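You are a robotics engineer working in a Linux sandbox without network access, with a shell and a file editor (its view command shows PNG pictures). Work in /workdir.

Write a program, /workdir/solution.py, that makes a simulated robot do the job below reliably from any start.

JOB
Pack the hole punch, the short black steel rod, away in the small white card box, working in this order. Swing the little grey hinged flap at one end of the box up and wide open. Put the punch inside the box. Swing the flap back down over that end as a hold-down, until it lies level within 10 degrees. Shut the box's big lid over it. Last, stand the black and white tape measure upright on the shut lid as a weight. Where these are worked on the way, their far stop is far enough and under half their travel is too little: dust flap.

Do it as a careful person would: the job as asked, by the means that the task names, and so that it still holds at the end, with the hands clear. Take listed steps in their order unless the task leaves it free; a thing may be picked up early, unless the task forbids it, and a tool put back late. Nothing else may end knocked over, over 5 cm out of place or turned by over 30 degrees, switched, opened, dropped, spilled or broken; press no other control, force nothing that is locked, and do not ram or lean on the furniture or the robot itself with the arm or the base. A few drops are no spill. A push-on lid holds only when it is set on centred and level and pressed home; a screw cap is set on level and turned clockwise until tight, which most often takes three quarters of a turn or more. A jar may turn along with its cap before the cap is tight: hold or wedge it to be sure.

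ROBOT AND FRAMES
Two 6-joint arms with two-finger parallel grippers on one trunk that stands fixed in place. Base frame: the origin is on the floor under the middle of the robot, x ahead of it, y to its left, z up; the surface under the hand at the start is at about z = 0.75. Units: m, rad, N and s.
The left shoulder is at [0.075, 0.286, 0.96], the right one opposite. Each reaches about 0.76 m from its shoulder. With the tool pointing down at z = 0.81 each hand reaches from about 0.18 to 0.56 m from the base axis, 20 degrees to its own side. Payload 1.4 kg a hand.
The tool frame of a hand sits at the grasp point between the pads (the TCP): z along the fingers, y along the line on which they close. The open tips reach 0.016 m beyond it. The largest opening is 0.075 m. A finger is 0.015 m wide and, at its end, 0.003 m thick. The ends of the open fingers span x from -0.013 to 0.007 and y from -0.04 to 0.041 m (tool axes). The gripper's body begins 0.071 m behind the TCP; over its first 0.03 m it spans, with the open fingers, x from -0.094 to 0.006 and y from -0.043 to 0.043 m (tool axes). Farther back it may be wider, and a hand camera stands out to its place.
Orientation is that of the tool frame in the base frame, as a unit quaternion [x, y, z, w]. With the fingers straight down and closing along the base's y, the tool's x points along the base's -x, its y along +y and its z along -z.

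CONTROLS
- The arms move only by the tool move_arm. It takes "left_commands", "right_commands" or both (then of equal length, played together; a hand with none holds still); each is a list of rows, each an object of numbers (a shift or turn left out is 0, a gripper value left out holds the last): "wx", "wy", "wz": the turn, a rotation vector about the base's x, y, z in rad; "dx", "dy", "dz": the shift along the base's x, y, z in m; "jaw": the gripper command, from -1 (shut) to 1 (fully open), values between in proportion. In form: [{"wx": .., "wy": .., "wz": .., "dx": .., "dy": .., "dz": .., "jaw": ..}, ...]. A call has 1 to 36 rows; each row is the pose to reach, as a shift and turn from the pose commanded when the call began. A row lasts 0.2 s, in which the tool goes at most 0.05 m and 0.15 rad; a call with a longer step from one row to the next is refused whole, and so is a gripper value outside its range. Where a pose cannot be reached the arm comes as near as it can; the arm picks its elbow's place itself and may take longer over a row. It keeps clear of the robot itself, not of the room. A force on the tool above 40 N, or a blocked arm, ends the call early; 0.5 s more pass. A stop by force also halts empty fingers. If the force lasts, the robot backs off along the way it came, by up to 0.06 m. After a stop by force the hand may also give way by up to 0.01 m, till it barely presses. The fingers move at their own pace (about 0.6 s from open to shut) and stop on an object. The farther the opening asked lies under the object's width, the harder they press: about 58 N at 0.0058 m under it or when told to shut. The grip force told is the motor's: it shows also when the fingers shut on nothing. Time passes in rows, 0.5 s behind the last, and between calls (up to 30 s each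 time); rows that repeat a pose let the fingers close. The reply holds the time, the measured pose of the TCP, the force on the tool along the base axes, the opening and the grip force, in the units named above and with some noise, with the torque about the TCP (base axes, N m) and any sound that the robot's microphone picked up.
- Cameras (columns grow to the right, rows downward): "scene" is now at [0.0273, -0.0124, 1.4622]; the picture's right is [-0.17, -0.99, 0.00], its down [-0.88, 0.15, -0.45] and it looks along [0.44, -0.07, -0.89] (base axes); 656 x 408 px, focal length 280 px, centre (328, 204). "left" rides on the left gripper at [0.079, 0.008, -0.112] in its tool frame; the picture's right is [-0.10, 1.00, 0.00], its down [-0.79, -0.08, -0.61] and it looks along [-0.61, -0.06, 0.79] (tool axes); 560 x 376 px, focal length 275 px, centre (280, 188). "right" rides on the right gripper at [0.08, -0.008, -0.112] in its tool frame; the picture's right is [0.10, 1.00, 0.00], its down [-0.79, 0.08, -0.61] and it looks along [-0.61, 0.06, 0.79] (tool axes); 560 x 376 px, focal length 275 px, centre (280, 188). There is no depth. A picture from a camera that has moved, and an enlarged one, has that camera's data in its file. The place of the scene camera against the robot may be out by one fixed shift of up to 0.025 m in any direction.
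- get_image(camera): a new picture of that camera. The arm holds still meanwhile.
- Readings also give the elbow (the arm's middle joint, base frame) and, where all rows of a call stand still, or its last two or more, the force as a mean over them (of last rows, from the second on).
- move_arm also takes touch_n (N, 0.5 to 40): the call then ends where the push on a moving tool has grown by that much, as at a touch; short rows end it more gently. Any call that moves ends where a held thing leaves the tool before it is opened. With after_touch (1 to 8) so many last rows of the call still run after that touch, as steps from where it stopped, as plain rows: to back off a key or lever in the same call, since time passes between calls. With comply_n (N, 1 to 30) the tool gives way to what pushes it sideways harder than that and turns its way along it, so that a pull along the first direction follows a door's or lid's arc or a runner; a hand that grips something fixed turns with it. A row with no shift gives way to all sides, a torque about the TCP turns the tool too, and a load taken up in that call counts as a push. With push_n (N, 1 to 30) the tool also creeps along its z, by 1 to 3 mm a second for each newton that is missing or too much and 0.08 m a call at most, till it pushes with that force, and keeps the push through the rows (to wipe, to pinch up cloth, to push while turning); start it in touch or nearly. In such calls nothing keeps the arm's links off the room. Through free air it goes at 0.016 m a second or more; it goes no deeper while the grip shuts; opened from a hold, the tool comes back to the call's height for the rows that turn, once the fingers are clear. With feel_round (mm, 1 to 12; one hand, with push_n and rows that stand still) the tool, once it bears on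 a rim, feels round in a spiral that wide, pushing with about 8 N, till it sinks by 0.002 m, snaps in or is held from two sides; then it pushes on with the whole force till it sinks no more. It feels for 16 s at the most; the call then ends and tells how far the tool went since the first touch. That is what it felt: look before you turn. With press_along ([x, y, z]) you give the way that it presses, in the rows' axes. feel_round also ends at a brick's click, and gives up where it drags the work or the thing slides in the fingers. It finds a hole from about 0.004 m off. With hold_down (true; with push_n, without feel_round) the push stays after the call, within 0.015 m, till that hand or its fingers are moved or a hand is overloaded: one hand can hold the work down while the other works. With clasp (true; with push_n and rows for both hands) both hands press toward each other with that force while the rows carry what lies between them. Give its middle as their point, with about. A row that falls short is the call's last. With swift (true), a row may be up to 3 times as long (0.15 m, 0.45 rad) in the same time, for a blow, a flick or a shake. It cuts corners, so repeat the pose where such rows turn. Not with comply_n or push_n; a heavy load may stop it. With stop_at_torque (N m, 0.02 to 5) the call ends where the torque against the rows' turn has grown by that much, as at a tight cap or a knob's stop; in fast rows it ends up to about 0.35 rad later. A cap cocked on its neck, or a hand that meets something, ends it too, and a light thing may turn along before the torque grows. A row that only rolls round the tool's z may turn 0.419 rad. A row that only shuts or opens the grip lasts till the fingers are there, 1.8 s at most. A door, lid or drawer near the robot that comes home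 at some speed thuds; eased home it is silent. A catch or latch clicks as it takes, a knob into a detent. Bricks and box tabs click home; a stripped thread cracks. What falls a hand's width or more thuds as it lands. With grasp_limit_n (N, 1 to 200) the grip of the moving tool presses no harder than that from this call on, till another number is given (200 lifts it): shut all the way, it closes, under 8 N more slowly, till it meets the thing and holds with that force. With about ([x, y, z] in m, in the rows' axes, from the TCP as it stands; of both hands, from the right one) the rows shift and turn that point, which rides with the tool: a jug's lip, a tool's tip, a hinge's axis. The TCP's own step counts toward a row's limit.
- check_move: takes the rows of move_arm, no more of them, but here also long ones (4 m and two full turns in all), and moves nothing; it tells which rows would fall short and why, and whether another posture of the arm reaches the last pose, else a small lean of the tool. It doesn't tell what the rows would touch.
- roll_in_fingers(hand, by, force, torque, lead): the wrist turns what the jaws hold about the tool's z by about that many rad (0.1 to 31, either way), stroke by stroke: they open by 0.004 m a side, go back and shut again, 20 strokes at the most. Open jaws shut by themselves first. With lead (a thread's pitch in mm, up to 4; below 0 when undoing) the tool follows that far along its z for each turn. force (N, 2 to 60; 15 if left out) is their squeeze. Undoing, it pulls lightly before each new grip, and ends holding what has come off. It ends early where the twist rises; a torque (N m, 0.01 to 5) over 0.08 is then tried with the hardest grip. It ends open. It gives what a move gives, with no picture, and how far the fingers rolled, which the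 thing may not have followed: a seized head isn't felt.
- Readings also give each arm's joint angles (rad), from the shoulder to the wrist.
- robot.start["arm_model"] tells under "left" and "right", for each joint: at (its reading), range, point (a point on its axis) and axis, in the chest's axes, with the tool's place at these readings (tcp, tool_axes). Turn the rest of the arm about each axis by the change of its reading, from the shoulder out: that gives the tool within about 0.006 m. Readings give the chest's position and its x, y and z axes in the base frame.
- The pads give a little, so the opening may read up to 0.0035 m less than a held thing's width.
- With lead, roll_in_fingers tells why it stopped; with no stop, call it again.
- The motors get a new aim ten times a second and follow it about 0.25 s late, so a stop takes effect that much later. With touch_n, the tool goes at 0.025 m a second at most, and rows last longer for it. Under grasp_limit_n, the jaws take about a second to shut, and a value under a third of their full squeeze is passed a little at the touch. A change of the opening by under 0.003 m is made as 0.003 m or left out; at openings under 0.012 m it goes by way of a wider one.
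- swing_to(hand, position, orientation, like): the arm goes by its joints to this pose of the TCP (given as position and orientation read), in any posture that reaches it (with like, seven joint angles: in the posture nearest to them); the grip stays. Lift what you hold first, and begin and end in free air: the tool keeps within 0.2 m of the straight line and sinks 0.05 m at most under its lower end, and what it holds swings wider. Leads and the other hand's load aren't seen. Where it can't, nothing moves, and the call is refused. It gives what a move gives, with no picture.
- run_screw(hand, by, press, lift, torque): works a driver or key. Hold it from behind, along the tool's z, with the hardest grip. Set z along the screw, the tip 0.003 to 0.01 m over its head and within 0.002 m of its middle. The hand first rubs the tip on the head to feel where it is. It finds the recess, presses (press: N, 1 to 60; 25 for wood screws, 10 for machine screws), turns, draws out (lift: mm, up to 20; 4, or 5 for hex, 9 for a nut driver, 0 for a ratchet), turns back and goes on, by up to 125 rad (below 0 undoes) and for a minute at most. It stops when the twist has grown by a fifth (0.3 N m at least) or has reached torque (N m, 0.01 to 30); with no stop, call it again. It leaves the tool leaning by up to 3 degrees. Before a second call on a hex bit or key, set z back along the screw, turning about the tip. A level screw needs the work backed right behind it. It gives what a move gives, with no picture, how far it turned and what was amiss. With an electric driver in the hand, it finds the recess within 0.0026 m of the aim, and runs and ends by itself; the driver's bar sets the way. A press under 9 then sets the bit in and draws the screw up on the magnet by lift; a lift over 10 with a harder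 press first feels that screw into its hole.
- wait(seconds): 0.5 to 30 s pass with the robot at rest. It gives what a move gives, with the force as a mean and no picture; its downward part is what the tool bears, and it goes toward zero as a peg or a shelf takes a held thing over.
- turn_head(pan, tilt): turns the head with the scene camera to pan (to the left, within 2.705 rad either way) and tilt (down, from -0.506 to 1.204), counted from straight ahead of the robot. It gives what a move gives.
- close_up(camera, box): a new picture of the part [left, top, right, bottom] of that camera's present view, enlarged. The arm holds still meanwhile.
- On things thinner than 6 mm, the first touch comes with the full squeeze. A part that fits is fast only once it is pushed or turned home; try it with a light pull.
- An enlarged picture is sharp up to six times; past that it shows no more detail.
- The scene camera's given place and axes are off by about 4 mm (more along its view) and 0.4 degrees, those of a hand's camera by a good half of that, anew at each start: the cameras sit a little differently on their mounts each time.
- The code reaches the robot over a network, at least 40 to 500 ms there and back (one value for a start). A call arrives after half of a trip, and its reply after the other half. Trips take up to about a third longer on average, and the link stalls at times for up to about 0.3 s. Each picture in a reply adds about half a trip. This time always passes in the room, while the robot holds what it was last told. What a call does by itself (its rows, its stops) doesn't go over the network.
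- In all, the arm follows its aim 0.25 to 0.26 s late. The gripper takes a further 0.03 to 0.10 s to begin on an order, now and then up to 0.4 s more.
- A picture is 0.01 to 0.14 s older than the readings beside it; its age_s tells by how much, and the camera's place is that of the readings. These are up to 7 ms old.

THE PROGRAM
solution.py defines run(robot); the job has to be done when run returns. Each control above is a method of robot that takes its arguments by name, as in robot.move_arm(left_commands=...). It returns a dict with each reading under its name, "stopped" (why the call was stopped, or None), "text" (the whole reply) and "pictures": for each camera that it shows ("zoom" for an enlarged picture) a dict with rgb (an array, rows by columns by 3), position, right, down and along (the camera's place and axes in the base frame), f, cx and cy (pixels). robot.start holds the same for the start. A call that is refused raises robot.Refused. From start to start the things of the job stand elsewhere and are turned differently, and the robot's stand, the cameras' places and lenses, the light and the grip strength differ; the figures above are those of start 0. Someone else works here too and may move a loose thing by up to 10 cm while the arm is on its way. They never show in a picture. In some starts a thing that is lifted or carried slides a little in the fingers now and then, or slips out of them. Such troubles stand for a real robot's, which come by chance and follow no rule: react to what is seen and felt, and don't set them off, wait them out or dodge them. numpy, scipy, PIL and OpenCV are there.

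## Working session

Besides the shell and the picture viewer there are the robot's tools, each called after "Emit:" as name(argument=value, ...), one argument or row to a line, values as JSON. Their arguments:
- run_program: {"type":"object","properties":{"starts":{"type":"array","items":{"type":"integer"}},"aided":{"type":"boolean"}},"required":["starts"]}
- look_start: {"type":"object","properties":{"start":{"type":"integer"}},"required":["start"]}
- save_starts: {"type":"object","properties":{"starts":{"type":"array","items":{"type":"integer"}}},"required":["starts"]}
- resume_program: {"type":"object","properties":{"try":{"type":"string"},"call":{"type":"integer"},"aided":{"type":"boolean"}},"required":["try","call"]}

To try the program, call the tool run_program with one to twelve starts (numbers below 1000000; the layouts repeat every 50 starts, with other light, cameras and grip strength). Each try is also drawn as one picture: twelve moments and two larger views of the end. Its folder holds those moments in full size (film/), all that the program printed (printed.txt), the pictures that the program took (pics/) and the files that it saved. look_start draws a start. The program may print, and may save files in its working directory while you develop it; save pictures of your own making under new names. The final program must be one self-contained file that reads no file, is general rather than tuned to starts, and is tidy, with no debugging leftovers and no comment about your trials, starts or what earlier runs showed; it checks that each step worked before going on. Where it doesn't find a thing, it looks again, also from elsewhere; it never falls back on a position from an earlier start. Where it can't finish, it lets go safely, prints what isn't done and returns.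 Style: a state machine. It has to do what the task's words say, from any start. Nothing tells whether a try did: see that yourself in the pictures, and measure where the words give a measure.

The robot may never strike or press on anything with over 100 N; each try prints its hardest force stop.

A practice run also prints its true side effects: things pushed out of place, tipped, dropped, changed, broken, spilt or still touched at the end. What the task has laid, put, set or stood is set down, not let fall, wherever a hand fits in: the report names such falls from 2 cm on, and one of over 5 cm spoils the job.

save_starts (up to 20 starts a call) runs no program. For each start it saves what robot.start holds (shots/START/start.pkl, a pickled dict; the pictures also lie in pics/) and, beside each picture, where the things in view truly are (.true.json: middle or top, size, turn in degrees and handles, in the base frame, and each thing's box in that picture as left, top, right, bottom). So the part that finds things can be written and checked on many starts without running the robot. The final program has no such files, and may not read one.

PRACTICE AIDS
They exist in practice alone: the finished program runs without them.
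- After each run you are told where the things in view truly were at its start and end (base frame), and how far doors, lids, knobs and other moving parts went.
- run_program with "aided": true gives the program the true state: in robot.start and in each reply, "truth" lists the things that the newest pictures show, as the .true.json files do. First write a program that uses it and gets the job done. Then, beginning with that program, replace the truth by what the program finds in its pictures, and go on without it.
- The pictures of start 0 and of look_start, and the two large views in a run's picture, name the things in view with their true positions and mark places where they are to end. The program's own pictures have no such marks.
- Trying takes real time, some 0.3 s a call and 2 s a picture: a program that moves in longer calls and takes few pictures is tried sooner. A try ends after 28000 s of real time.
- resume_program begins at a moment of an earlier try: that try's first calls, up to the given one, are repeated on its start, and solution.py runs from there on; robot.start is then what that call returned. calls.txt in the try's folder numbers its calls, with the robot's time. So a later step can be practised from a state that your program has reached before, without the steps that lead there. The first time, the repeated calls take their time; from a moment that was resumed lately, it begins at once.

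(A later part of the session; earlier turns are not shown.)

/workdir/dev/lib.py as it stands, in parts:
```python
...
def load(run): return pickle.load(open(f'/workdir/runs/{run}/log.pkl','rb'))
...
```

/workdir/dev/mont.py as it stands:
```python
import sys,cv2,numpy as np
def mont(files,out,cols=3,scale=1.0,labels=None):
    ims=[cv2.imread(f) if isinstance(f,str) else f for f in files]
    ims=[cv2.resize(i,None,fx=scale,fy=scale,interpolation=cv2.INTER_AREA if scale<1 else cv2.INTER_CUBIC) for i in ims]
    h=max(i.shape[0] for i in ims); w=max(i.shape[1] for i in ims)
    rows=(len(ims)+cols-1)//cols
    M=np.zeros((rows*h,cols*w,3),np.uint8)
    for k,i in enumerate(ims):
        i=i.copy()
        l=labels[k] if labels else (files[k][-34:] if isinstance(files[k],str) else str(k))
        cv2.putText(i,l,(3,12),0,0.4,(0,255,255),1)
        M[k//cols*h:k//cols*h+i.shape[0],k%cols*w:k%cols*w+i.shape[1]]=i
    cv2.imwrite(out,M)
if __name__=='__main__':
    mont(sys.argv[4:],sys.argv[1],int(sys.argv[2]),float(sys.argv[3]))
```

```bash
cd /workdir; cat src/f_scene.py src/g_ways.py
```

```text
# ------------------------------------------------------------------ what is on the table

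HEAD_ANGLES = ((0.0, 1.05), (0.5, 1.0), (-0.5, 1.0))
WORK_MIDDLE, WORK_HALF_SIZE = (0.44, 0.0), (0.27, 0.58)
LID_GUESSES = (110, 0, 30, 60, 88, 132)
PUNCH_HEIGHT, PUNCH_YAWS = TABLE_Z + PUNCH_RADIUS, range(0, 360, 10)
TAPE_POINTS = surface_points(tape_faces())


def level(pose, height):
    return upright(pose.yaw, (*pose.p[:2], height))


def floor_spots(step):
    """Points on the box's floor, in its frame."""
    return block(np.arange(-0.066, 0.067, step), np.arange(-0.041, 0.042, step), (FLOOR,))


def wall_spots():
    """For each wall of the box, points on the table along it, in the box's frame."""
    along, out = np.linspace(-1.2, 1.2, 12), np.array([0.005, 0.02, 0.05])
    return ([block(HALF_LENGTH * along, side * (HALF_WIDTH + out), (0,)) for side in (1, -1)]
            + [block(side * (HALF_LENGTH + out), HALF_WIDTH * along, (0,)) for side in (1, -1)])


def likely_places(view, models, height, yaws):
    """Where an overview shows something like one of the models."""
    likely = search_level(view, models, np.r_[WORK_MIDDLE, height], WORK_HALF_SIZE, yaws, 0.0025, 10)
    fits = (refine(view, model, pose, ON_TABLE, reaches=(3, 2, 2)) for model, pose in likely)
    return [fit.pose.p for fit in distinct(fits, (0.03, np.inf))[:4]]


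def warm_streaks(view, height):
    """Where an overview shows a streak of the punch's size and warm colour on the plain, dark table."""
    pixel_size, middle = 0.0025, np.r_[WORK_MIDDLE, height]
    plan = view.redrawn(LOOKING_DOWN, middle, pixel_size, WORK_HALF_SIZE[::-1])
    grey, warmth = (cv2.GaussianBlur(channel, (0, 0), 1.2) for channel in (plan.grey + 10, plan.warmth))
    table = np.percentile(grey, 30)
    dark = grey < 1.7 * table
    plain = dark & (np.abs(warmth - np.median(warmth[grey <= table])) < 0.06) & (plan.usable > 0)
    plain = np.pad(plain[5:-5, 5:-5], 5)
    best = np.zeros_like(grey)
    for angle in np.radians(range(0, 180, 10)):
        along = np.array([np.cos(angle), np.sin(angle)])
        sides = [np.round(5 * along * (side, -side)).astype(int) for side in (1, -1)]
        ridge = plan.warmth - np.maximum(*(np.roll(warmth, side, (0, 1)) for side in sides))
        alone = np.minimum(*(np.roll(plain, side, (0, 1)) for side in sides)) & (grey < 2.2 * table)
        line = cv2.line(np.zeros((31, 31)), *(np.round(15 + side * along).astype(int) for side in (15, -15)), 1)
        best = np.maximum(best, cv2.filter2D(np.tanh(ridge / 0.05) * alone, -1, line / line.sum()))
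    peaks = np.argwhere((best == cv2.dilate(best, np.ones((25, 25)))) & (best > 0.2))
    return [middle + LOOKING_DOWN[:, :2] @ (peak[::-1] - plan.pixels(middle)) * pixel_size
            for peak in sorted(peaks, key=lambda peak: -best[tuple(peak)])[:4]]


def shows_punch(fit):
    """Tells the punch, dark on plain ground, from a streak of warm colour at the edge of something else."""
    view = fit.view
    pixels, inward = view.outline(PUNCH.contour(view.eye(fit.pose)).beside(STEEL), fit.pose)
    step = inward * view.f / view.depth(fit.pose.p)
    ground = view.counts(pixels - 0.008 * step)
    if fit.score < 0.72 or fit.seen < 0.7 or ground.mean() < 0.3:
        return False
    inside, outside = sample(view.grey, np.array([pixels + 0.003 * step, pixels - 0.008 * step]))[:, ground] + 10
    dim, bright = np.percentile(outside, (20, 70))
    return np.median(inside) < 1.25 * np.median(outside) and bright < 1.5 * dim


def punch_lies_in(view, model, box):
    """Whether something dark and narrow, of about the punch's size, shows on the box's white floor."""
    step = 0.002
    floor = floor_spots(step)
    pixels = view.pixels(box(floor))
    size = int(0.022 * view.f / view.depth(box.p))
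    shade = view.grey / (cv2.morphologyEx(view.grey, cv2.MORPH_CLOSE, np.ones((size, size))) + 1)
    dark = (sample(shade, pixels[None])[0] < 0.6) & view.counts(pixels) & (model.tones_seen(view.eye(box), floor) == INSIDE)
    print('  dark', round(dark.sum() * step ** 2 * 1e4, 1))
    return dark.sum() * step ** 2 > 0.7 * PUNCH_LENGTH * PUNCH_RADIUS


def hinge_angle(view, box, models, tones, rest):
    """Of box models by the angle of one part, the angle borne out best by the edges that the rest doesn't explain."""
    eye = view.eye(box)
    explained = cKDTree(view.pixels(box(rest.contour(eye).points)))
    apart = 0.003 * view.f / view.depth(box.p)
    evidence = {}
    for angle, model in models.items():
        contour = model.contour(eye).beside(*tones)
        contour = contour[explained.query(view.pixels(box(contour.points)))[0] > apart]
        evidence[angle] = sum((view.support(contour, box, reach) - 0.45).sum() for reach in (0.5, 1.5))
    if FLAP in tones: print('  angle', sorted(((round(e), a) for a, e in evidence.items()), reverse=True)[:5])
    return max(evidence, key=evidence.get)


def with_lid_fitted(fit):
    """A fit of the box made anew with the lid at the angle that the picture shows, and that angle."""
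    models = {angle: box_model(None, angle) for angle in range(0, 151, 2)}
    likely = hinge_angle(fit.view, fit.pose, models, (WHITE, LIP), box_model(None, None))
    return max(((refine(fit.view, model, fit.pose, STEADY), angle) for angle, model in models.items()
                if abs(angle - likely) <= 4), key=lambda pair: pair[0].evidence - 0.5 * abs(pair[1] - likely))


class Scene:
    """Where the things were last seen, and the angles of the box's flap and lid in degrees."""

    def __init__(self, head, arms):
        self.head, self.arms = head, arms
        self.box = self.flap = self.lid = self.punch = self.tape = self.tape_model = None

    @property
    def box_model(self):
        return box_model(self.flap, self.lid)

    def tape_points(self):
        return (self.tape @ TAPES[self.tape_model])(TAPE_POINTS) if self.tape else np.zeros((0, 3))

    def box_points(self, with_flap=True):
        return self.box(box_points(self.flap if with_flap else None, self.lid))

    def obstacles(self, with_flap=True):
        return np.vstack([self.box_points(with_flap), self.tape_points()])

    def overviews(self, thorough):
        """Pictures of the table: from the head, then from the head turned aside, then from the hands."""
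        for angles in HEAD_ANGLES if thorough else HEAD_ANGLES[:1]:
            yield self.head.look(*angles)
        if thorough and not any(arm.holding for arm in self.arms):
            for arm, heading in product(self.arms, (0, -25, 25)):
                place = arm.linkage.base + turn(Z, heading) @ (0.33, 0, 0)
                arm.travel(Pose(pointing(heading), (*place[:2], SAFE_Z + 0.05)), 0.0)
                view = arm.look()
                arm.park()
                yield view

    def examine(self, models, place, yaws, view=None):
        """Fits of some models near a place, the best first, in a new close-up unless a view is given."""
        size = models[0].radius
        slack = (0.04, 0.04, 0.004 if self.box else 0.02, 0.3, 0.3, 20)
        for _ in range(2):
            close = view or self.head.close_up(place + models[0].centre[2] * Z, max(size + 0.03, 0.09))
            fits = distinct(refine(close, model, pose, slack)
                            for model, pose in search_level(close, models, place, (0.03, 0.03), yaws, size / 45, 8))
            print('  examine', fits[0].pose.p.round(3), round(fits[0].pose.yaw), round(fits[0].score, 2), keep=(fits[0], None, None))
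            aside = np.r_[fits[0].pose.p[:2] - place[:2], 0]
            if np.linalg.norm(aside) < 0.03:
                break
            place = place + aside
        return fits

    def sightings(self, models, last, height, yaws, thorough=True):
        """Close fits of a thing: where it was, and then wherever an overview shows something like it.

        A thing that has been seen before is sought only around that place and on the way from there to the box.
        """
        if last:
            yield self.examine(models, np.r_[last.p[:2], height], yaws)
        for view in self.overviews(thorough):
            for place in warm_streaks(view, height) if PUNCH in models else likely_places(view, models, height, yaws):
                if not last or np.linalg.norm(np.linspace(last.p, self.box.p) - place, axis=1).min() < 0.22:
                    yield self.examine(models, place, yaws, None if view is self.head.overview else view)

    def find_box(self):
        yaws = self.box.yaw + np.arange(-48, 49, 8) if self.box else range(0, 360, 8)
        for fits in self.sightings([box_model(None, lid) for lid in LID_GUESSES], self.box, TABLE_Z, yaws):
            fit, lid = max((with_lid_fitted(fit) for fit in fits[:3]), key=lambda pair: pair[0].evidence)
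            if fit.score > 0.65:
                break
        else:
            raise Setback("the box is not to be seen")
        if not self.box:
            self.head.height_error = fit.pose.p[2] - TABLE_Z
        self.box, self.flap, self.lid = level(fit.pose, TABLE_Z), None, lid
        if lid > 70:
            view = self.head.close_up(self.box((HALF_LENGTH - 0.025, 0, RIM)), 0.07)
            pose = refine(view, self.box_model, self.box, STEADY, reaches=(14, 10, 7, 4, 3, 2)).pose
            models = {angle: box_model(angle, lid) for angle in range(-5, 131, 3)}
            self.flap = hinge_angle(view, pose, models, (FLAP,), self.box_model)
        print('  BOX', self.box.p.round(3), round(self.box.yaw, 1), 'flap', self.flap, 'lid', self.lid, round(fit.score, 2), round(fit.pose.p[2], 4))

    def find_punch(self, thorough):
        """Look for the punch on the open table, and tell whether it is there."""
        sightings = self.sightings([PUNCH], self.punch, PUNCH_HEIGHT, PUNCH_YAWS, thorough)
        return any(self.note_punch(fits[0]) for fits in sightings)

    def find_punch_beside_box(self, view):
        """Look for the punch around the box in a picture, and tell whether it is there."""
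        for corners, *_ in box_faces(self.flap, self.lid):
            view.hide(self.box(np.maximum(corners, (-1, -1, 2 * PUNCH_RADIUS))), 2)
        if self.tape:
            view.hide(self.tape_points())
        likely = search_level(view, [PUNCH], level(self.box, PUNCH_HEIGHT).p, (0.2, 0.2), PUNCH_YAWS, 0.0012, 12)
        return any(self.note_punch(fit) for fit in distinct(refine(view, *guess, ON_TABLE) for guess in likely))

    def note_punch(self, fit):
        found = shows_punch(fit)
        print('  punch', fit.pose.p.round(3), round(fit.pose.yaw), round(fit.score, 2), round(fit.seen, 2), found, keep=(fit, None, None))
        if found:
            self.punch = level(fit.pose, PUNCH_HEIGHT)
        return found

    def find_tape(self, handled, thorough):
        """Once the tape measure has been handled, it may be on the lid, and on any of its faces."""
        models, yaws = list(TAPES) if handled else [STANDING_TAPE], range(0, 360, 12)
        on_lid = (self.examine(models, self.box((x, 0, LID_TOP)), yaws) for x in (0, -0.045, 0.045) if handled)
        on_table = self.sightings(models, self.tape, TABLE_Z, yaws, thorough)
        self.tape = None
        for fits, height in ((on_lid, TABLE_Z + LID_TOP), (on_table, TABLE_Z)):
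            for fit, *_ in fits:
                if self.shows_tape(fit):
                    self.tape, self.tape_model = level(fit.pose, height), fit.model
                    print('  TAPE', models.index(fit.model), self.tape.p.round(3), round(self.tape.yaw), round(fit.score, 2))
                    return

    def shows_tape(self, fit):
        """Whether the picture bears out a fit of the tape measure, given the box before, behind or under it."""
        place = self.box.inverse() @ fit.pose @ TAPES[fit.model]
        both = Model(moved(tape_faces(), place) + box_faces(self.flap, self.lid), 0.004)
        contour = both.contour(fit.view.eye(self.box)).beside(CASE)
        print('  shows', round(fit.view.support(contour, self.box, 2).sum() / max(len(contour), 50), 2), round(fit.score, 2))
        return fit.score > 0.58 and fit.view.support(contour, self.box, 2).sum() > 0.73 * max(len(contour), 50)

    @property
    def tape_stands_on_lid(self):
        return (self.tape is not None and self.tape_model is STANDING_TAPE
                and (np.abs(self.box.inverse()(self.tape.p) - LID_TOP * Z) < (0.045, 0.025, 0.01)).all())


# ------------------------------------------------------------------ ways to do each step

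# A path of tool poses, the first of them hovering clear of the work; the fingers' gap; how little it is liked.
Way = namedtuple("Way", "path gap cost load", defaults=[()])
Choice = namedtuple("Choice", "merit arm way")
PUNCH_LEANS, TAPE_LEANS = (20, 30, 12, 40), (10, 0, 20, -10, 30, -20, 40)
TOPPLED_LEANS = (57, -45, 64, -38, -55, 75, -70, -90, 90, -105, -125)


def rank(arms, ways, obstacles, wanted=0.012):
    """The arm and way with the most room: from the joints' ends, the obstacles, the trunk and the table."""
    best = Choice(-np.inf, None, None)
    for way in sorted(ways, key=lambda way: way.cost):
        eases = [arm.ease(way.path) for arm in arms]
        merit = max(eases)
        if merit - way.cost * abs(merit) > best.merit:
            bulk = Bulk(way.gap, *way.load)
            body = bulk.corners[bulk.corners[:, 2] < 0]
            room = min(min(bulk.clearance(pose, obstacles, wanted), 0.4 * bulk.trunk_clearance(pose),
                           pose(body)[:, 2].min() - TABLE_Z - 0.005) for pose in way.path)
            merit = min(merit, room / wanted)
            merit -= way.cost * abs(merit)
            if merit > best.merit:
                best = Choice(merit, arms[np.argmax(eases)], way)
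    return best


def feasible(choice):
    if choice.merit <= 0:
        raise Setback("no hand has a clear way to the work")
    return choice.arm, choice.way


def hooking_ways(box):
    """One finger of the open hand dips into the box, goes under the flap's edge and rises."""
    track = [(0.015, RIM + 0.022), (0.022, RIM + 0.005), (0.036, RIM - 0.022), (0.053, RIM - 0.022),
             (0.056, RIM + 0.045)]
    holds = [(80, 40, -40), (95, 30, -40), (65, 50, -40), (50, 60, -35), (100, 20, -35), (30, 60, -20), (20, 50, -15)]
    for (k, hold), y in product(enumerate(holds), (0.01, 0, -0.01)):
        path = [box @ fingertips(pointing(*hold), (x, y, z), WIDEST / 2 + 0.0015) for x, z in track]
        yield Way(path, WIDEST, 0.06 * k + 3 * (0.01 - y))


def turning_ways(box, start, ends):
    """The fingers go either side of the raised flap and turn with it about its hinge, to one of some angles."""
    for (k, end), lean, y in product(enumerate(ends), range(16, 57, 4), (0.008, -0.004, -0.014)):
        track = [(start, 0.052), (start, 0.013)] + [(angle, 0.013) for angle in np.linspace(start, end, 7)[1:]]
        path = [box @ flap_frame(angle) @ fingertips(pointing(90, lean, -90), (-out, y, 0))
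                for angle, out in track + [(end - 4 * np.sign(end - start), 0.052)]]
        yield Way(path, 0.03, 0.25 * k + abs(lean - 42) / 100 + 3 * (0.008 - y))


def flap_sweeping_ways(box, start):
    """The shut fingers come behind the flap, push it level till it is upright, and sweep it down on its stop."""
    places = [flap_frame(angle)((-0.019 / np.sin(np.radians(max(angle, 90))), 0.005, 0.004))
              for angle in np.linspace(start, -30, 10)]
    behind = places[0] + (0.016 * X if start > 50 else 0.012 * Z)
    places = [behind + 0.025 * Z, behind, *places, places[-1] + 0.05 * Z]
    for heading, lean, sway in product((90, 70, 110, 50, 130), range(20, 61, 10), (30, 15, 0, -15, -30)):
        best_sway = 30 if start > 100 else 0
        yield Way([box @ fingertips(pointing(heading, lean, sway), place) for place in places], 0.0,
                  abs(heading - 90) / 200 + abs(lean - 40) / 200 + abs(sway - best_sway) / 100)


def lid_sweeping_ways(box, start):
    """The shut fingers come down behind the lid and sweep it round until it lies on the rim.

    They close in on the hinge as they go, so that their friction holds the light box down.
    Where they lean over the lid's fold or lip, their shank pushes that instead.
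    """
    angles = np.linspace(start, -4, 10)
    overlaps = np.interp(angles, (0, 70, 110), (0.030, 0.022, 0.010))
    frames = [(lid_frame(angle), lip_frame(angle), overlap) for angle, overlap in zip(angles, overlaps)]
    bulk, points = Bulk(0.0), box_points(None, start)
    for ahead in range(-30, min(160 - start, 50) + 1, 10):
        _, back, up = turn(X, ahead).T
        places = [max(lid((overlap - LID_LENGTH) * Y), lip.p - overlap * up,
                      lip(-LIP_LENGTH * Y) - (overlap + LIP_LENGTH) * up, key=back.dot) for lid, lip, overlap in frames]
        behind = places[0] + 0.026 * (back if start > 50 else Z)
        places = [behind + 0.05 * up, behind, *places, places[-1] + 0.05 * Z]
        for heading, sway, x in product(range(30, 151, 30), range(-45, 46, 15), (0, 0.035, -0.035)):
            R = turn(X, ahead) @ turn(Y, sway) @ pointing(heading)
            path = [fingertips(R, place + x * X) for place in places]
            if bulk.clearance(path[1], points, 0.012) > 0.01:
                yield Way([box @ pose for pose in path], 0.0,
                          abs(heading - 90) / 500 + abs(ahead - 8) / 120 + abs(sway) / 200 + 6 * abs(x))


def pushing_ways(box, flap, lid, direction):
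    """The shut fingers come down beside the middle of a wall and slide the box 3 cm along one of its axes."""
    bulk, points = Bulk(0.0), box_points(flap, lid)
    span = points[points[:, 2] < RIM] @ direction
    track = [(-0.022, RIM + 0.024), (-0.022, RIM - 0.018), (0.028, RIM - 0.018), (0.012, RIM - 0.018), (0.008, RIM + 0.024)]
    for wall, heading, lean, sway in product((span.min(), span.max()), range(0, 360, 30), (0, 20, 40), (0, 20, -20)):
        path = [fingertips(pointing(heading, lean, sway), (wall + along) * direction + z * Z) for along, z in track]
        if all(bulk.clearance(pose, points, 0.012) > 0.01 for pose in path[:2]):
            yield Way([box @ pose for pose in path], 0.0, abs(lean - 20) / 200 + abs(sway) / 200)


def punch_taking_ways(punch, lean):
    """The fingers come down either side of the punch's middle, to the surface that it lies on."""
    for heading, sway, gap in product((0, 180), range(-21, 22, 7), (0.04, 0.026)):
        grip = punch @ fingertips(pointing(heading, lean, sway), (-0.003, 0, 0.002 - PUNCH_RADIUS))
        yield Way([grip.shifted(0.025 * Z), grip], gap, abs(sway) / 30 + 10 * (0.04 - gap) + heading / 9000)


def punch_laying_ways(box, lean):
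    """The punch goes down about level and lengthwise in the middle of the box."""
    load = fingertips(pointing(0, lean), -0.003 * Z).inverse()(block((-0.05, 0.05), (-0.007, 0.007), (-0.005, 0.005)))
    for heading, slant, pitch, sway, y in product((180, 0), range(-30, 31, 10), (0, 12, -12), range(-42, 43, 7),
                                                  (0, 0.01, -0.01)):
        rest = box @ fingertips(pointing(heading + slant, lean + pitch, sway),
                                (0.003 if heading else -0.003, y, FLOOR + 0.003 + 0.0008 * abs(pitch)))
        yield Way([rest.shifted(up * Z) for up in (RIM + 0.02, RIM - 0.008, 0)], 0.02,
                  abs(slant) / 150 + abs(pitch) / 40 + abs(sway) / 250 + 5 * abs(y) + (0 if heading else 0.08), [load])


def peering_ways(box, model, spots, tone):
    """The hand's camera looks at spots of one tone in or beside the box, with as few of them hidden as can be."""
    for heading, slope in product(range(0, 360, 15), range(0, 55, 6)):
        place = spots.mean(axis=0) + turn(Z, heading) @ turn(Y, -slope) @ (0.26 * Z)
        hidden = np.mean(model.tones_seen(place, spots) != tone)
        for glance in (20, 10):
            R = pointing(heading, slope - glance)
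            yield Way([box @ Pose(R, place - R @ LENS)], WIDEST, 0.8 * hidden + slope / 600 + (20 - glance) / 100)


def tape_grips(standing):
    """Tool poses in the tape measure's frame: across its sides if it stands, else across its ends."""
    if standing:
        return [Pose(pointing(heading, lean), HUB + 0.008 * Z) for lean, heading in product(TAPE_LEANS, (0, 180))]
    turns = [pointing(heading, lean) for lean, heading in product(TOPPLED_LEANS, (90, 270))]
    return [Pose(R, HUB - 0.006 * R[:, 2]) for R in turns]


def tape_taking_ways(tape, grip):
    """The fingers come down over the standing tape measure's flat sides."""
    for gap, sway in product((WIDEST, 0.06), (0, 8, -8, 16, -16)):
        hold = tape @ Pose(turn(X, sway) @ grip.R, grip.p)
        yield Way([hold.shifted(0.06 * Z), hold], gap, abs(sway) / 25 + 10 * (WIDEST - gap))


def toppled_taking_ways(tape, grip):
    """The open hand barely spans the lying tape measure: one finger goes down first and nudges it, then the other."""
    hold = tape @ grip
    for side in (1, -1):
        outward, tip = side * hold.R[:, 1], hold((0, side * WIDEST / 2, TIP))
        path = []
        for tilt, out, up in ((14, 0.005, 0.042), (14, 0.005, 0.018), (14, -0.007, 0.018), (0, -0.012, 0.012), (0, -0.012, 0)):
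            R = turn(np.cross(Z, outward), tilt)
            path.append(Pose(R @ hold.R, tip + R @ (hold.p - tip) + out * outward + up * Z))
        yield Way(path, WIDEST, 0)


def tape_setting_ways(box, spot, rest, grip):
    """The tape measure is stood on the lid; failing that, it is stood on a spot, or laid there with its top nearer."""
    for yaw in range(0, 360, 15):
        stood, laid = upright(yaw, spot), upright(yaw, spot) @ rest
        for tape, cost in ((upright(yaw, box(LID_TOP * Z)), 0), (stood, 0.5), (laid, 0.8 + 0.15 * laid.R[0, 2])):
            hold = tape @ grip
            yield Way([hold.shifted(0.025 * Z), hold], WIDEST, cost + 0.02 * (1 - hold.R[1, 1]))
```

```bash
cd /workdir; cat src/h_job.py
```

```text
# ------------------------------------------------------------------ the job

class State(Enum):
    START = auto()
    CHECK = auto()
    RAISE_FLAP = auto()
    OPEN_FLAP = auto()
    FIND_PUNCH = auto()
    LOOK_INSIDE = auto()
    LOOK_AROUND = auto()
    TAKE_PUNCH = auto()
    LAY_PUNCH = auto()
    RETURN_FLAP = auto()
    PRESS_FLAP = auto()
    SHUT_LID = auto()
    TAKE_TAPE = auto()
    STAND_TAPE = auto()
    MAKE_ROOM = auto()
    RECOVER = auto()
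    GIVE_UP = auto()
    END = auto()


MOST_TRIES = {State.CHECK: 30, State.RECOVER: 9}
STEPS = ("swing the flap wide open", "put the punch in the box", "swing the flap back down", "shut the lid",
         "stand the tape measure on the lid")


class Job:
    """The state machine.  Each state has a method of its name, which gives the next state."""

    def __init__(self, robot):
        link = Link(robot)
        self.arms = [Arm(link, "left", Pose(pointing(50, 10), (0.19, 0.48, 1.02))),
                     Arm(link, "right", Pose(pointing(-10, 10), (0.21, -0.35, 1.03)))]
        self.scene = Scene(Head(link), self.arms)
        self.tries = Counter()
        self.steps_done = 0
        self.carrier = self.hold = self.taken_from = None
        self.next_push, self.pushes = np.zeros((2, 3))

    def run(self):
        state = State.START
        while state is not State.END:
            self.tries[state] += 1
            if self.tries[state] > MOST_TRIES.get(state, 5):
                state = State.GIVE_UP
            print(' STATE', state.name)
            try:
                state = getattr(self, state.name.lower())()
            except Setback as setback:
                print(f"{state.name}: {setback}")
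                state = State.RECOVER

    def start(self):
        state = self.check()
        self.scene.find_tape(handled=False, thorough=False)
        return state

    def check(self):
        """With the hands clear, see how things stand and choose the first step that is still open."""
        scene = self.scene
        for arm in self.arms:
            arm.park()
        scene.find_box()
        if self.steps_done < 2:
            if scene.flap is None:
                return State.GIVE_UP
            if scene.flap < (118 if self.tries[State.OPEN_FLAP] < 3 else 90):
                return State.RAISE_FLAP if scene.flap < 40 else State.OPEN_FLAP
            self.steps_done = 1
            return State.FIND_PUNCH
        if scene.flap is not None and scene.flap > (2 if self.tries[State.PRESS_FLAP] < 2 else 5):
            return State.RETURN_FLAP if scene.flap > 80 and self.tries[State.RETURN_FLAP] < 3 else State.PRESS_FLAP
        self.steps_done = 3
        if scene.lid > (2 if self.tries[State.SHUT_LID] < 2 else 6):
            return State.SHUT_LID
        self.steps_done = 4
        scene.find_tape(handled=self.tries[State.TAKE_TAPE] > 0, thorough=True)
        return State.END if scene.tape_stands_on_lid else State.TAKE_TAPE

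    def reach(self, choice, model, pose, distance):
        """Bring the chosen hand, by way of a look from some distance, to the beginning of its way."""
        arm, way = feasible(choice)
        print('  way', arm.side, round(choice.merit, 2), round(way.cost, 2))
        hover, middle = way.path[0], pose.p + min(model.centre[2], 0.035) * Z
        outlook = Pose(hover.R, middle - hover.R @ (0.04 - 0.35 * distance, 0, distance))
        arm.tried.append(hover)
        arm.travel(arm.within_reach(outlook, middle), way.gap)
        arm.close_in(model, pose, hover, self.scene.obstacles())
        return arm, way.path

    def reach_box(self, ways, obstacles):
        return self.reach(rank(self.arms, ways, obstacles, 0.008), self.scene.box_model, self.scene.box, 0.14)

    def raise_flap(self):
        arm, path = self.reach_box(hooking_ways(self.scene.box), self.scene.obstacles(with_flap=False))
        arm.follow(path[1:], CREEP)
        return State.CHECK

    def open_flap(self):
        return self.turn_flap((130, 112, 95))

    def return_flap(self):
        return self.turn_flap((50, 68, 90))

    def turn_flap(self, ends):
        scene = self.scene
        arm, path = self.reach_box(turning_ways(scene.box, scene.flap, ends), scene.obstacles(with_flap=False))
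        arm.follow(path[1:2], CREEP)
        arm.set_gap(0.004)
        arm.follow(path[2:-1], 0.05)
        arm.set_gap(0.02)
        arm.follow(path[-1:])
        return State.CHECK

    def plan_carry(self, holds, taking_ways, obstacles):
        """Choose the hand and the hold that serve best both to take a thing and to put it down."""
        options = [(rank([arm], taking_ways(hold), obstacles), rank([arm], self.putting_ways(hold), obstacles), hold)
                   for hold, arm in product(holds, self.arms)]
        taking, _, self.hold = max(options, key=lambda option: np.ceil(10 * min(option[0].merit, option[1].merit)))
        self.carrier, self.taken_from = taking.arm, taking.way.path
        return taking

    def needs_room(self, thing, taking):
        """Whether a thing is hard to take so close beside the box, and the box may yet be pushed away from it."""
        place = self.scene.box.inverse()(thing.p)
        gaps = np.abs(place[:2]) - (HALF_LENGTH, HALF_WIDTH)
        self.next_push = -np.sign(place) * (X, Y)[gaps.argmax()]
        return taking.merit < 0.4 and 0 < gaps.max() < 0.08 and self.pushes @ self.next_push < 1

    def make_room(self):
        scene = self.scene
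        arm, path = self.reach_box(pushing_ways(scene.box, scene.flap, scene.lid, self.next_push), scene.tape_points())
        self.pushes += self.next_push
        arm.follow(path[1:], CREEP)
        return State.CHECK

    def putting_ways(self, hold):
        scene = self.scene
        if self.steps_done < 2:
            return punch_laying_ways(scene.box, hold)
        spot = scene.tape.p if scene.tape.p[2] < TABLE_Z + RIM else scene.box(LID_TOP * Z)
        return tape_setting_ways(scene.box, spot, TAPES[scene.tape_model], hold)

    def find_punch(self):
        scene = self.scene
        thorough = self.tries[State.LOOK_AROUND] > self.tries[State.TAKE_PUNCH]
        return State.TAKE_PUNCH if scene.find_punch(thorough) else State.LOOK_INSIDE

    def peer_at(self, spots, tone):
        """A hand camera's picture of some spots in or beside the box."""
        scene = self.scene
        arm, way = feasible(rank(self.arms, peering_ways(scene.box, scene.box_model, spots, tone), scene.obstacles(), 0.03))
        arm.travel(way.path[0], way.gap)
        arm.align(scene.box_model, scene.box, FIRST_SIGHT)
        view = arm.look()
        arm.park()
        return view

    def look_inside(self):
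        if not punch_lies_in(self.peer_at(floor_spots(0.01), INSIDE), self.scene.box_model, self.scene.box):
            return State.LOOK_AROUND
        self.steps_done = 2
        return State.CHECK

    def look_around(self):
        scene = self.scene
        last = scene.box.inverse()((scene.punch or scene.box).p)
        for spots in sorted(wall_spots(), key=lambda spots: -unit(spots.mean(axis=0)) @ last):
            if scene.find_punch_beside_box(self.peer_at(spots, GROUND)):
                return State.TAKE_PUNCH
        return State.CHECK

    def take_punch(self):
        scene = self.scene
        taking = self.plan_carry(PUNCH_LEANS, partial(punch_taking_ways, scene.punch), scene.obstacles())
        if self.needs_room(scene.punch, taking):
            return State.MAKE_ROOM
        arm, (hover, grip) = self.reach(taking, PUNCH, scene.punch, 0.09)
        arm.lower(grip)
        arm.set_gap(0.0)
        if not 0.005 < arm.gap < 0.018:
            raise Setback("the fingers did not close on the punch")
        arm.load = (grip.inverse() @ scene.punch)(PUNCH.corners)
        arm.follow([hover])
        return State.LAY_PUNCH

    def lay_punch(self):
        scene = self.scene
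        arm, way = feasible(rank([self.carrier], self.putting_ways(self.hold), scene.obstacles()))
        hover, _, rest = way.path
        outlook = arm.within_reach(Pose(hover.R @ turn(Y, self.hold - 5), hover.p + 0.035 * Z))
        arm.travel(outlook, obstacles=scene.obstacles())
        arm.close_in(scene.box_model, scene.box, hover, scene.obstacles())
        arm.lower(rest)
        arm.load = None
        arm.set_gap(way.gap)
        arm.follow([hover, outlook])
        if punch_lies_in(arm.look(), scene.box_model, scene.box):
            self.steps_done = 2
        return State.CHECK

    def press_flap(self):
        scene = self.scene
        arm, path = self.reach_box(flap_sweeping_ways(scene.box, scene.flap), scene.obstacles(with_flap=False))
        arm.follow(path[1:-1], CREEP)
        arm.follow(path[-1:])
        return State.CHECK

    def shut_lid(self):
        scene, before = self.scene, self.scene.box
        arm, path = self.reach_box(lid_sweeping_ways(scene.box, scene.lid), scene.tape_points())
        arm.follow(path[1:-1], 0.04)
        arm.follow(path[-1:])
        state = self.check()
        if state is State.SHUT_LID and before.inverse()(scene.box.p)[1] < -0.05:
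            print("The box slides away instead of its lid shutting.")
            return State.GIVE_UP
        return state

    def take_tape(self):
        scene = self.scene
        if not scene.tape:
            raise Setback("the tape measure is not to be seen")
        standing = scene.tape_model is STANDING_TAPE
        ways = partial(tape_taking_ways if standing else toppled_taking_ways, scene.tape @ TAPES[scene.tape_model])
        taking = self.plan_carry(tape_grips(standing), ways, scene.box_points())
        if self.needs_room(scene.tape, taking):
            return State.MAKE_ROOM
        arm, path = self.reach(taking, scene.tape_model, scene.tape, 0.12)
        grip = path[-1]
        arm.follow(path[1:], CAREFUL if standing else CREEP)
        arm.settle(grip, 0.003 if standing else 0.02)
        arm.set_gap(0.0)
        if abs(arm.gap - (TAPE_THICKNESS if standing else TAPE_LENGTH)) > 0.005:
            raise Setback("the fingers did not close on the tape measure")
        arm.load = self.hold.inverse()(STANDING_TAPE.corners)
        arm.follow([grip.shifted(0.03 * Z)])
        arm.settle(grip.shifted(0.03 * Z), 0.008)
        return State.STAND_TAPE

    def stand_tape(self):
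        scene = self.scene
        arm, way = feasible(rank([self.carrier], self.putting_ways(self.hold), scene.box_points()))
        print('  way', arm.side, round(way.cost, 2), round(way.cost, 2))
        hover, rest = way.path
        tape = rest @ self.hold.inverse()
        arm.travel(hover.shifted(0.01 * Z), obstacles=scene.box_points())
        if tape.p[2] > TABLE_Z + RIM:
            arm.close_in(scene.box_model, scene.box, hover, scene.box_points())
        arm.lower(rest)
        arm.load = None
        arm.set_gap(way.gap)
        arm.follow([rest.shifted(0.033 * tape.R @ Z + 0.02 * Z)])
        return State.CHECK

    def recover(self):
        arm = self.carrier
        if arm and arm.holding:
            arm.travel(self.taken_from[0].shifted(0.02 * Z), obstacles=self.scene.box_points())
            self.scene.find_box()
            return State.LAY_PUNCH if self.steps_done < 2 else State.STAND_TAPE
        for arm in self.arms:
            arm.load = None
            if arm.aim.p[2] < SAFE_Z:
                arm.set_gap(arm.gap + 0.015)
        return State.CHECK

    def give_up(self):
        """Put back what is held, draw the hands clear and tell what is left to do."""
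        for arm in self.arms:
            with suppress(Setback):
                if arm.holding:
                    hover, *_, grip = self.taken_from
                    arm.travel(hover)
                    arm.lower(grip)
            with suppress(Setback):
                arm.load = None
                arm.set_gap(arm.gap + 0.02)
                arm.park()
        print("Not done:", "; ".join(STEPS[self.steps_done:]))
        return State.END


def run(robot):
    Job(robot).run()
```

```bash
cd /workdir; cat dev/wrap.py dev/fv.py dev/ok.py dev/res1.py; grep -n "STATE\|punch \|:" runs/020_start25/printed.txt | grep -v "punch .*False" | head -60; grep -n "punch " runs/020_start25/printed.txt | awk '$(NF-2)>0.7' | head -30
```

```text
import pickle as _pickle, time as _time
_run = run
class _Proxy:
    def __init__(s, r):
        s._r = r; s.start = r.start; s.Refused = r.Refused; s.L = [('start', {}, r.start)]
    def __getattr__(s, n):
        def f(**kw):
            r = getattr(s._r, n)(**kw); s.L.append((n, kw, r)); return r
        return f
_notes = []; _kept = []
_print = print
def run(robot):
    global print
    p = _Proxy(robot)
    def print(*a, keep=None, **k):
        _notes.append(f'[{len(p.L)-1}] ' + ' '.join(map(str, a)).replace('np.float64', '').replace('np.float32', ''))
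        if keep:
            fit, exp, doubt = keep; v = fit.view; c = fit.model.contour(v.eye(fit.pose))
            _kept.append(dict(i=len(p.L)-1, note=_notes[-1], cam=(v.camera.R, v.camera.p), usable=np.packbits(v.usable), pose=(fit.pose.R, fit.pose.p), exp=exp and (exp.R, exp.p), doubt=doubt and tuple(doubt), px=v.pixels(fit.pose(c.points)), kinds=c.kinds, score=fit.score))
        if not str(a[0]).startswith(' '): _print(_notes[-1][:150])
    t0 = _time.time()
    try: _run(p)
    finally:
        _notes.append(f'real {_time.time()-t0:.0f} cpu {_time.process_time():.0f}')
        _pickle.dump(p.L, open('log.pkl', 'wb')); _pickle.dump(_kept, open('fits.pkl', 'wb')); open('notes.txt', 'w').write('\n'.join(_notes) + '\n')
# fits montage: RUN out cols scale [idx...]
from lib import *
run,out,cols,scale=sys.argv[1:5]; idx=[int(a) for a in sys.argv[5:]]
L=load(run); K=pickle.load(open(f'/workdir/runs/{run}/fits.pkl','rb')); ims=[];lab=[]
for k in K:
    if idx and k['i'] not in idx: continue
    j=k['i']
    while not L[j][2].get('pictures'): j-=1
    im=np.ascontiguousarray(list(L[j][2]['pictures'].values())[0]['rgb'][...,::-1])
    for p,kd in zip(k['px'],k['kinds']): cv2.circle(im,tuple(np.round(np.clip(p,-999,2000)*4).astype(int).tolist()),5,[(0,0,255),(0,255,0),(255,0,255),(255,128,0),(0,200,255)][kd],-1,cv2.LINE_AA,2)
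    ims.append(im); lab.append(f"{k['i']} {k['score']:.2f}")
mont(ims,out,int(cols),float(scale),lab)
# one line per run: states, setbacks, final truth (aided) 
from lib import *
import re
AB=dict(RAISE_FLAP='R',OPEN_FLAP='O',TAKE_PUNCH='P',LAY_PUNCH='L',LOOK_INSIDE='I',CLOSE_FLAP='C',PRESS_FLAP='C',RETURN_FLAP='B',MAKE_ROOM='M',SHUT_LID='S',TAKE_TAPE='T',STAND_TAPE='U',RECOVER='!',GIVE_UP='X')
for d in sorted(glob.glob(f'/workdir/runs/{sys.argv[1]}*'),key=lambda d:int(d.split('start')[1])):
    run=os.path.basename(d); L=load(run); notes=open(d+'/notes.txt').read().splitlines(); st=''; al=[]; bs=[]; ws=[]; msg=[]
    for t in notes[:-1]:
        w=t.split()[1:]
        if w[0]=='STATE': st+=AB.get(w[1],'')
        elif w[0]=='align': al.append(float(w[-2]))
        elif w[0]=='BOX': bs.append(float(w[-2]))
        elif w[0]=='way' and st[-1]!='U': ws.append(float(w[2]))
        elif t.split(']',1)[1][1]!=' ': msg.append(t[:90])
    T={}; T0=tr(L[0][2])
    for _,_,r in L: T.update(tr(r))
    s=''
    if T:
        b=tbox(T); s=f"box{np.linalg.norm(b.p-tbox(T0).p)*1000:.0f} punch{(b.inverse()(T['hole punch']['centre'])*1000).round().astype(int).tolist()} f{T['dust flap']['now']} l{T['box lid']['now']} tape{(b.inverse()(T['tape measure']['centre'])*1000).round().astype(int).tolist()} t{T['tape measure'].get('tilt')}"
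    print(run,st,f'al{min(al,default=0)} bs{min(bs,default=0)} w{min(ws,default=0)}',s.replace(', ',','),*msg[:4])

def run(robot):
    robot.start.setdefault("arm_model", {'left': {'at': [0.75311, 0.26773, 0.0, 1.40639, 1.4577, 1.57464, 0.75136], 'range': [[-2.58309, 3.01942], [-1.53589, 2.05949], [0.0, 0.0], [0.03491, 3.05433], [-1.53589, 1.53589], [0.03491, 3.10669], [-2.05949, 2.05949]], 'point': [[0.06, 0.3, -0.0409], [0.0746, 0.2863, 0.0], [0.0746, 0.2863, 0.0], [0.1255, 0.2385, 0.2546], [0.3078, 0.0676, 0.289], [0.3372, 0.0402, 0.2154], [0.3087, 0.067, 0.1797]], 'axis': [[0.0, 0.0, -1.0], [0.6839, 0.7296, 0.0], [0.0, 0.0, 0.0], [0.6839, 0.7296, 0.0], [0.6839, 0.7296, 0.0], [0.7295, -0.6839, 0.0097], [-0.0098, 0.0038, 0.9999]], 'slides': [False, False, False, False, False, False, False], 'tcp': [0.266, 0.0666, 0.0483], 'tool_axes': [[-1.0, 0.0017, -0.0098], [0.0017, 1.0, -0.0038], [0.0098, -0.0038, -0.9999]]}, 'right': {'at': [0.42412, 0.07837, 0.0, 1.63468, 1.42908, 1.56765, 0.42778], 'range': [[-2.58309, 3.01942], [-1.53589, 2.05949], [0.0, 0.0], [0.03491, 3.05433], [-1.53589, 1.53589], [0.03491, 3.10669], [-2.05949, 2.05949]], 'point': [[0.06, -0.3, -0.0409], [0.0782, -0.2917, 0.0], [0.0782, -0.2917, 0.0], [0.0971, -0.2832, 0.2632], [0.3259, -0.1799, 0.2879], [0.3618, -0.1637, 0.2138], [0.3258, -0.1799, 0.1786]], 'axis': [[0.0, 0.0, 1.0], [-0.4115, 0.9114, 0.0], [0.0, 0.0, 0.0], [-0.4115, 0.9114, 0.0], [-0.4115, 0.9114, 0.0], [-0.9114, -0.4115, 0.0005], [-0.0018, 0.0027, -1.0]], 'slides': [False, False, False, False, False, False, False], 'tcp': [0.2815, -0.1794, 0.0476], 'tool_axes': [[-1.0, 0.0038, 0.0018], [0.0038, 1.0, 0.0027], [-0.0018, 0.0027, -1.0]]}})
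    robot.start.setdefault("chest position", [-0.0, -0.0002, 0.9602])
    job = Job(robot); job.steps_done = 1

    job.run()
1:[69] TAKE_PUNCH: no hand has a clear way to the work
2:[165] Not done: put the punch in the box; swing the flap back down; shut the lid; stand the tape measure on the lid
2:[165] Not done: put the punch in the box; swing the flap back down; shut the lid; stand the tape measure on the lid
```

```bash
cd /workdir; python3 dev/fv.py 020_start25 dev/a.png 1 1.5 24; ls runs/020_start25 | head -20
```

```text
calls.txt
film
film.png
fits.pkl
log.pkl
notes.txt
pics
printed.txt
solution.py
```

```bash
cd /workdir; grep -v "punch .*False" runs/020_start25/notes.txt | cut -c1-150 | head -90; grep "punch " runs/020_start25/notes.txt | awk '$(NF-2)>0.7' | head -30
```

```text
[0]  STATE START
[4]   examine [0.455 0.014 0.767] -140 0.95
[5]   angle [(27, 130), (0, 115), (0, 112), (0, 109), (-8, 103)]
[5]   BOX [0.455 0.014 0.75 ] -139.4 flap 130 lid 110 0.95 0.7666
[7]   examine [0.462 0.2   0.751] 10 0.94
[7]   shows 0.93 0.94
[7]   TAPE 0 [0.462 0.2   0.75 ] 10 0.94
[7]  STATE FIND_PUNCH
[9]   examine [ 0.671 -0.281  0.756] -179 0.66
[10]   examine [ 0.669 -0.281  0.756] -179 0.66
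[11]   examine [ 0.67  -0.281  0.756] -179 0.66
[12]   examine [ 0.67  -0.281  0.756] -180 0.7
[13]   examine [ 0.67  -0.281  0.756] -179 0.68
[14]   examine [ 0.669 -0.281  0.756] -179 0.64
[15]   examine [ 0.67  -0.281  0.756] -179 0.68
[16]   examine [ 0.669 -0.281  0.756] -180 0.68
[16]  STATE LOOK_INSIDE
[18]   align left [  7.4 -20.1   1.8] [-1.  -3.4 -1.4] 0.95 0.46
[20]   dark 0.4
[20]  STATE LOOK_AROUND
[22]   align right [ -7.9 -19.3  -8.7] [-0.   4.5 -1. ] 0.89 0.83
[27]   align left [ -3.2 -31.1   6.1] [-2.6 -1.4 -1.3] 0.96 0.52
[32]   align right [ -4.8 -31.4  -2.8] [-2.3  3.3 -2.1] 0.96 0.59
[36]   align left [  8.4 -13.8  -0.2] [ 0.4 -3.6 -1.2] 0.89 0.35
[38]  STATE CHECK
[39]   examine [0.454 0.014 0.75 ] -140 0.95
[40]   angle [(22, 130), (9, 127), (0, 115), (0, 112), (0, 109)]
[40]   BOX [0.455 0.014 0.75 ] -139.4 flap 130 lid 110 0.95 0.75
[40]  STATE FIND_PUNCH
[42]   examine [ 0.67  -0.281  0.756] -179 0.65
[43]   examine [ 0.671 -0.281  0.756] -179 0.67
[44]   examine [ 0.669 -0.281  0.756] -179 0.67
[45]   examine [ 0.669 -0.281  0.756] -179 0.68
[46]   examine [ 0.669 -0.281  0.756] -179 0.69
[47]   examine [ 0.669 -0.281  0.756] -179 0.65
[48]   examine [ 0.67  -0.281  0.756] -179 0.68
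[49]   examine [ 0.669 -0.281  0.756] -179 0.68
[52]   examine [ 0.659 -0.277  0.756] -9 0.62
[53]   examine [ 0.657 -0.278  0.756] -7 0.59
[54]   examine [ 0.657 -0.278  0.756] -8 0.6
[55]   examine [ 0.66  -0.277  0.756] -10 0.58
[56]   examine [ 0.659 -0.277  0.755] -9 0.59
[57]   examine [ 0.656 -0.277  0.756] -9 0.56
[60]   examine [ 0.67  -0.284  0.756] -177 0.69
[61]   examine [ 0.672 -0.284  0.756] -178 0.68
[62]   examine [ 0.67  -0.284  0.756] -177 0.69
[63]   examine [ 0.653 -0.285  0.756] 2 0.7
[64]   examine [0.643 0.478 0.756] -80 0.7
[65]   examine [ 0.628 -0.285  0.756] -2 0.52
[66]   examine [ 0.659 -0.285  0.756] 4 0.69
[69]   examine [0.402 0.402 0.755] 3 0.68
[69]   examine [0.676 0.463 0.756] -82 0.84
[69]   punch [0.676 0.463 0.756] -82 0.84 1.0 True
[69]  STATE TAKE_PUNCH
[69] TAKE_PUNCH: no hand has a clear way to the work
[69]  STATE RECOVER
[69]  STATE CHECK
[70]   examine [0.455 0.011 0.751] -139 0.95
[71]   angle [(25, 130), (0, 115), (0, 112), (-1, 118), (-8, 109)]
[71]   BOX [0.455 0.011 0.75 ] -139.4 flap 130 lid 110 0.95 0.7504
[71]  STATE FIND_PUNCH
[72]   examine [0.642 0.497 0.755] -80 0.73
[73]   examine [0.684 0.523 0.755] 89 0.66
[76]   examine [0.643 0.48  0.756] -80 0.67
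[76]  STATE LOOK_INSIDE
[78]   align left [  2.8  -6.6 -14. ] [ 4.5  3.5 -1. ] 0.8 0.63
[80]   dark 0.0
[80]  STATE LOOK_AROUND
[82]   align left [  7.  -11.6  -0.7] [ 0.3 -3.5 -1.3] 0.9 0.36
[87]   align left [ -3.3 -28.4   7.2] [-2.6 -1.4 -1.4] 0.97 0.51
[92]   align right [ -8.1 -16.1  -8.2] [-0.3  4.7 -1.4] 0.88 0.83
[96]   align right [ -3.9 -29.8  -2.8] [-2.3  3.3 -2.3] 0.95 0.61
[98]  STATE CHECK
[99]   examine [0.454 0.014 0.75 ] -140 0.95
[100]   angle [(18, 130), (12, 127), (0, 115), (0, 112), (0, 109)]
[100]   BOX [0.454 0.014 0.75 ] -139.5 flap 130 lid 110 0.95 0.7501
[100]  STATE FIND_PUNCH
[101]   examine [0.684 0.506 0.756] 88 0.66
[102]   examine [0.684 0.507 0.755] 87 0.67
[104]   examine [0.462 0.219 0.756] 21 0.55
[109]   examine [ 0.525 -0.099  0.756] -20 0.47
[110]   examine [ 0.512 -0.094  0.756] -20 0.51
[111]   examine [0.641 0.496 0.756] -81 0.72
[112]   examine [0.684 0.523 0.755] 89 0.65
[115]   examine [ 0.657 -0.006  0.756] 82 0.67
[115]   examine [ 0.657 -0.006  0.756] 82 0.67
[115]   examine [0.49  0.185 0.755] -9 0.68
[115]   examine [0.49  0.185 0.755] -9 0.68
[115]   examine [0.478 0.196 0.755] 176 0.68
[115]   examine [0.49  0.185 0.755] -9 0.68
[24]   punch [ 0.477 -0.047  0.756] 41 0.95 0.45 False
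[24]   punch [0.589 0.044 0.756] -153 0.84 0.33 False
[24]   punch [0.598 0.049 0.756] 27 0.77 0.4 False
[24]   punch [0.518 0.006 0.756] 26 0.83 0.28 False
[24]   punch [0.614 0.057 0.756] 28 0.75 0.38 False
[24]   punch [0.52  0.007 0.755] -152 0.74 0.33 False
[24]   punch [0.626 0.11  0.755] 42 0.78 0.25 False
[30]   punch [ 0.445 -0.147  0.756] -77 0.75 0.27 False
[34]   punch [ 0.484 -0.063  0.756] -169 0.73 0.24 False
[34]   punch [ 0.484 -0.081  0.756] 169 0.73 0.27 False
[38]   punch [0.294 0.087 0.756] 178 0.71 0.56 False
[69]   punch [0.676 0.463 0.756] -82 0.84 1.0 True
[84]   punch [0.506 0.055 0.755] -47 0.74 0.36 False
[84]   punch [0.509 0.052 0.756] 128 0.71 0.33 False
[94]   punch [ 0.476 -0.05   0.756] 40 0.95 0.47 False
[94]   punch [0.567 0.035 0.756] -148 0.76 0.46 False
[94]   punch [0.607 0.059 0.755] -147 0.77 0.45 False
[94]   punch [0.586 0.047 0.755] 29 0.77 0.52 False
[94]   punch [0.662 0.139 0.756] 37 0.87 0.32 False
[94]   punch [0.631 0.114 0.755] 41 0.87 0.28 False
[98]   punch [ 0.445 -0.033  0.756] -89 0.72 0.26 False
[98]   punch [ 0.486 -0.069  0.756] -174 0.72 0.23 False
[115]   punch [0.7   0.446 0.755] 61 0.72 0.92 False
[118]   punch [ 0.496 -0.207  0.755] -56 0.82 1.0 False
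[124]   punch [ 0.467 -0.056  0.756] -138 0.87 1.0 True
[147]   punch [ 0.477 -0.051  0.756] 40 0.96 0.41 False
[147]   punch [0.337 0.112 0.755] 87 0.75 0.66 False
[147]   punch [0.336 0.202 0.756] -86 0.71 0.7 False
[147]   punch [0.335 0.239 0.755] -89 0.74 0.51 False
[147]   punch [0.528 0.039 0.755] -154 0.76 0.34 False
```

View /workdir/dev/a.png

```text
read_image /workdir/dev/a.png failed: ret.returncode=1, ret.stderr=b'convert: the picture is 840x6204 pixels; each side may be at most 4096\n'
```

```bash
cd /workdir; cat dev/lib.py | head -60; cat > dev/fm.py <<'EOF'
# first fit at each idx with mask: RUN out cols scale idx...
from lib import *
run,out,cols,scale=sys.argv[1:5]; idx=[int(a) for a in sys.argv[5:]]
L=load(run); K=pickle.load(open(f'/workdir/runs/{run}/fits.pkl','rb')); ims=[];lab=[]
for i in idx:
    k=[k for k in K if k['i']==i][0]
    j=k['i']
    while not L[j][2].get('pictures'): j-=1
    im=np.ascontiguousarray(list(L[j][2]['pictures'].values())[0]['rgb'][...,::-1])
    u=np.unpackbits(k['usable'])[:im.shape[0]*im.shape[1]].reshape(im.shape[:2])
    cs,_=cv2.findContours(u,cv2.RETR_LIST,cv2.CHAIN_APPROX_NONE); cv2.drawContours(im,cs,-1,(255,0,0),1)
    for p,kd in zip(k['px'],k['kinds']): cv2.circle(im,tuple(np.round(np.clip(p,-999,2000)*4).astype(int).tolist()),3,[(0,0,255),(0,255,0),(255,0,255),(255,128,0),(0,200,255)][kd],-1,cv2.LINE_AA,2)
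    ims.append(im); lab.append(f"{k['i']} {k['score']:.2f}")
mont(ims,out,int(cols),float(scale),lab)
EOF
cd dev; python3 fm.py 020_start25 a.png 2 1.6 24 147
```

```text
import glob,sys,pickle,json,time,os
os.environ.setdefault('OMP_NUM_THREADS','1');os.environ.setdefault('OPENBLAS_NUM_THREADS','1')
sys.path.insert(0,'/workdir/dev')
for f in sorted(glob.glob('/workdir/src/[a-y]_*.py')): exec(compile(open(f).read(),f,'exec'))
from mont import mont
np.set_printoptions(suppress=True,linewidth=200,precision=4)
def load(run): return pickle.load(open(f'/workdir/runs/{run}/log.pkl','rb'))
def tr(r): return {t['name']:t for t in r.get('truth',[])}
def tbox(T):
    t=T['small box']; return upright(t['yaw'],t['centre'][:2]+[0.75])
def ttape(T):
    t=T['tape measure']; return upright(t['yaw'],t['centre'][:2]+[t['foot_top_z'][0]])
def draw(view,fits,scale=1,crop=None):
    im=cv2.resize(np.ascontiguousarray(view.rgb[...,::-1]).astype(np.uint8),None,fx=scale,fy=scale,interpolation=cv2.INTER_CUBIC)
    m=cv2.resize(view.usable,None,fx=scale,fy=scale)==0; im[m]=im[m]*0.7+np.array([50,0,0])
    allp=[]
    for model,pose in fits:
        c=model.contour(view.eye(pose)); px,n=view.outline(c,pose); allp.append(px)
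        for p,k in zip(px,c.kinds):
            cv2.circle(im,tuple(np.round(((np.clip(p,-999,2000)+.5)*scale-.5)*4).astype(int).tolist()),4,[(0,0,255),(0,255,0),(255,0,255),(255,128,0),(0,200,255)][k],-1,cv2.LINE_AA,2)
    if crop:
        a=np.vstack(allp); c=(a.min(0)+a.max(0))/2*scale
        im=cv2.getRectSubPix(im,(crop,crop),tuple(map(float,c)))
    return im
import builtins
def print(*a,keep=None,**k):
    if keep is None: builtins.print(*a,**k)
```

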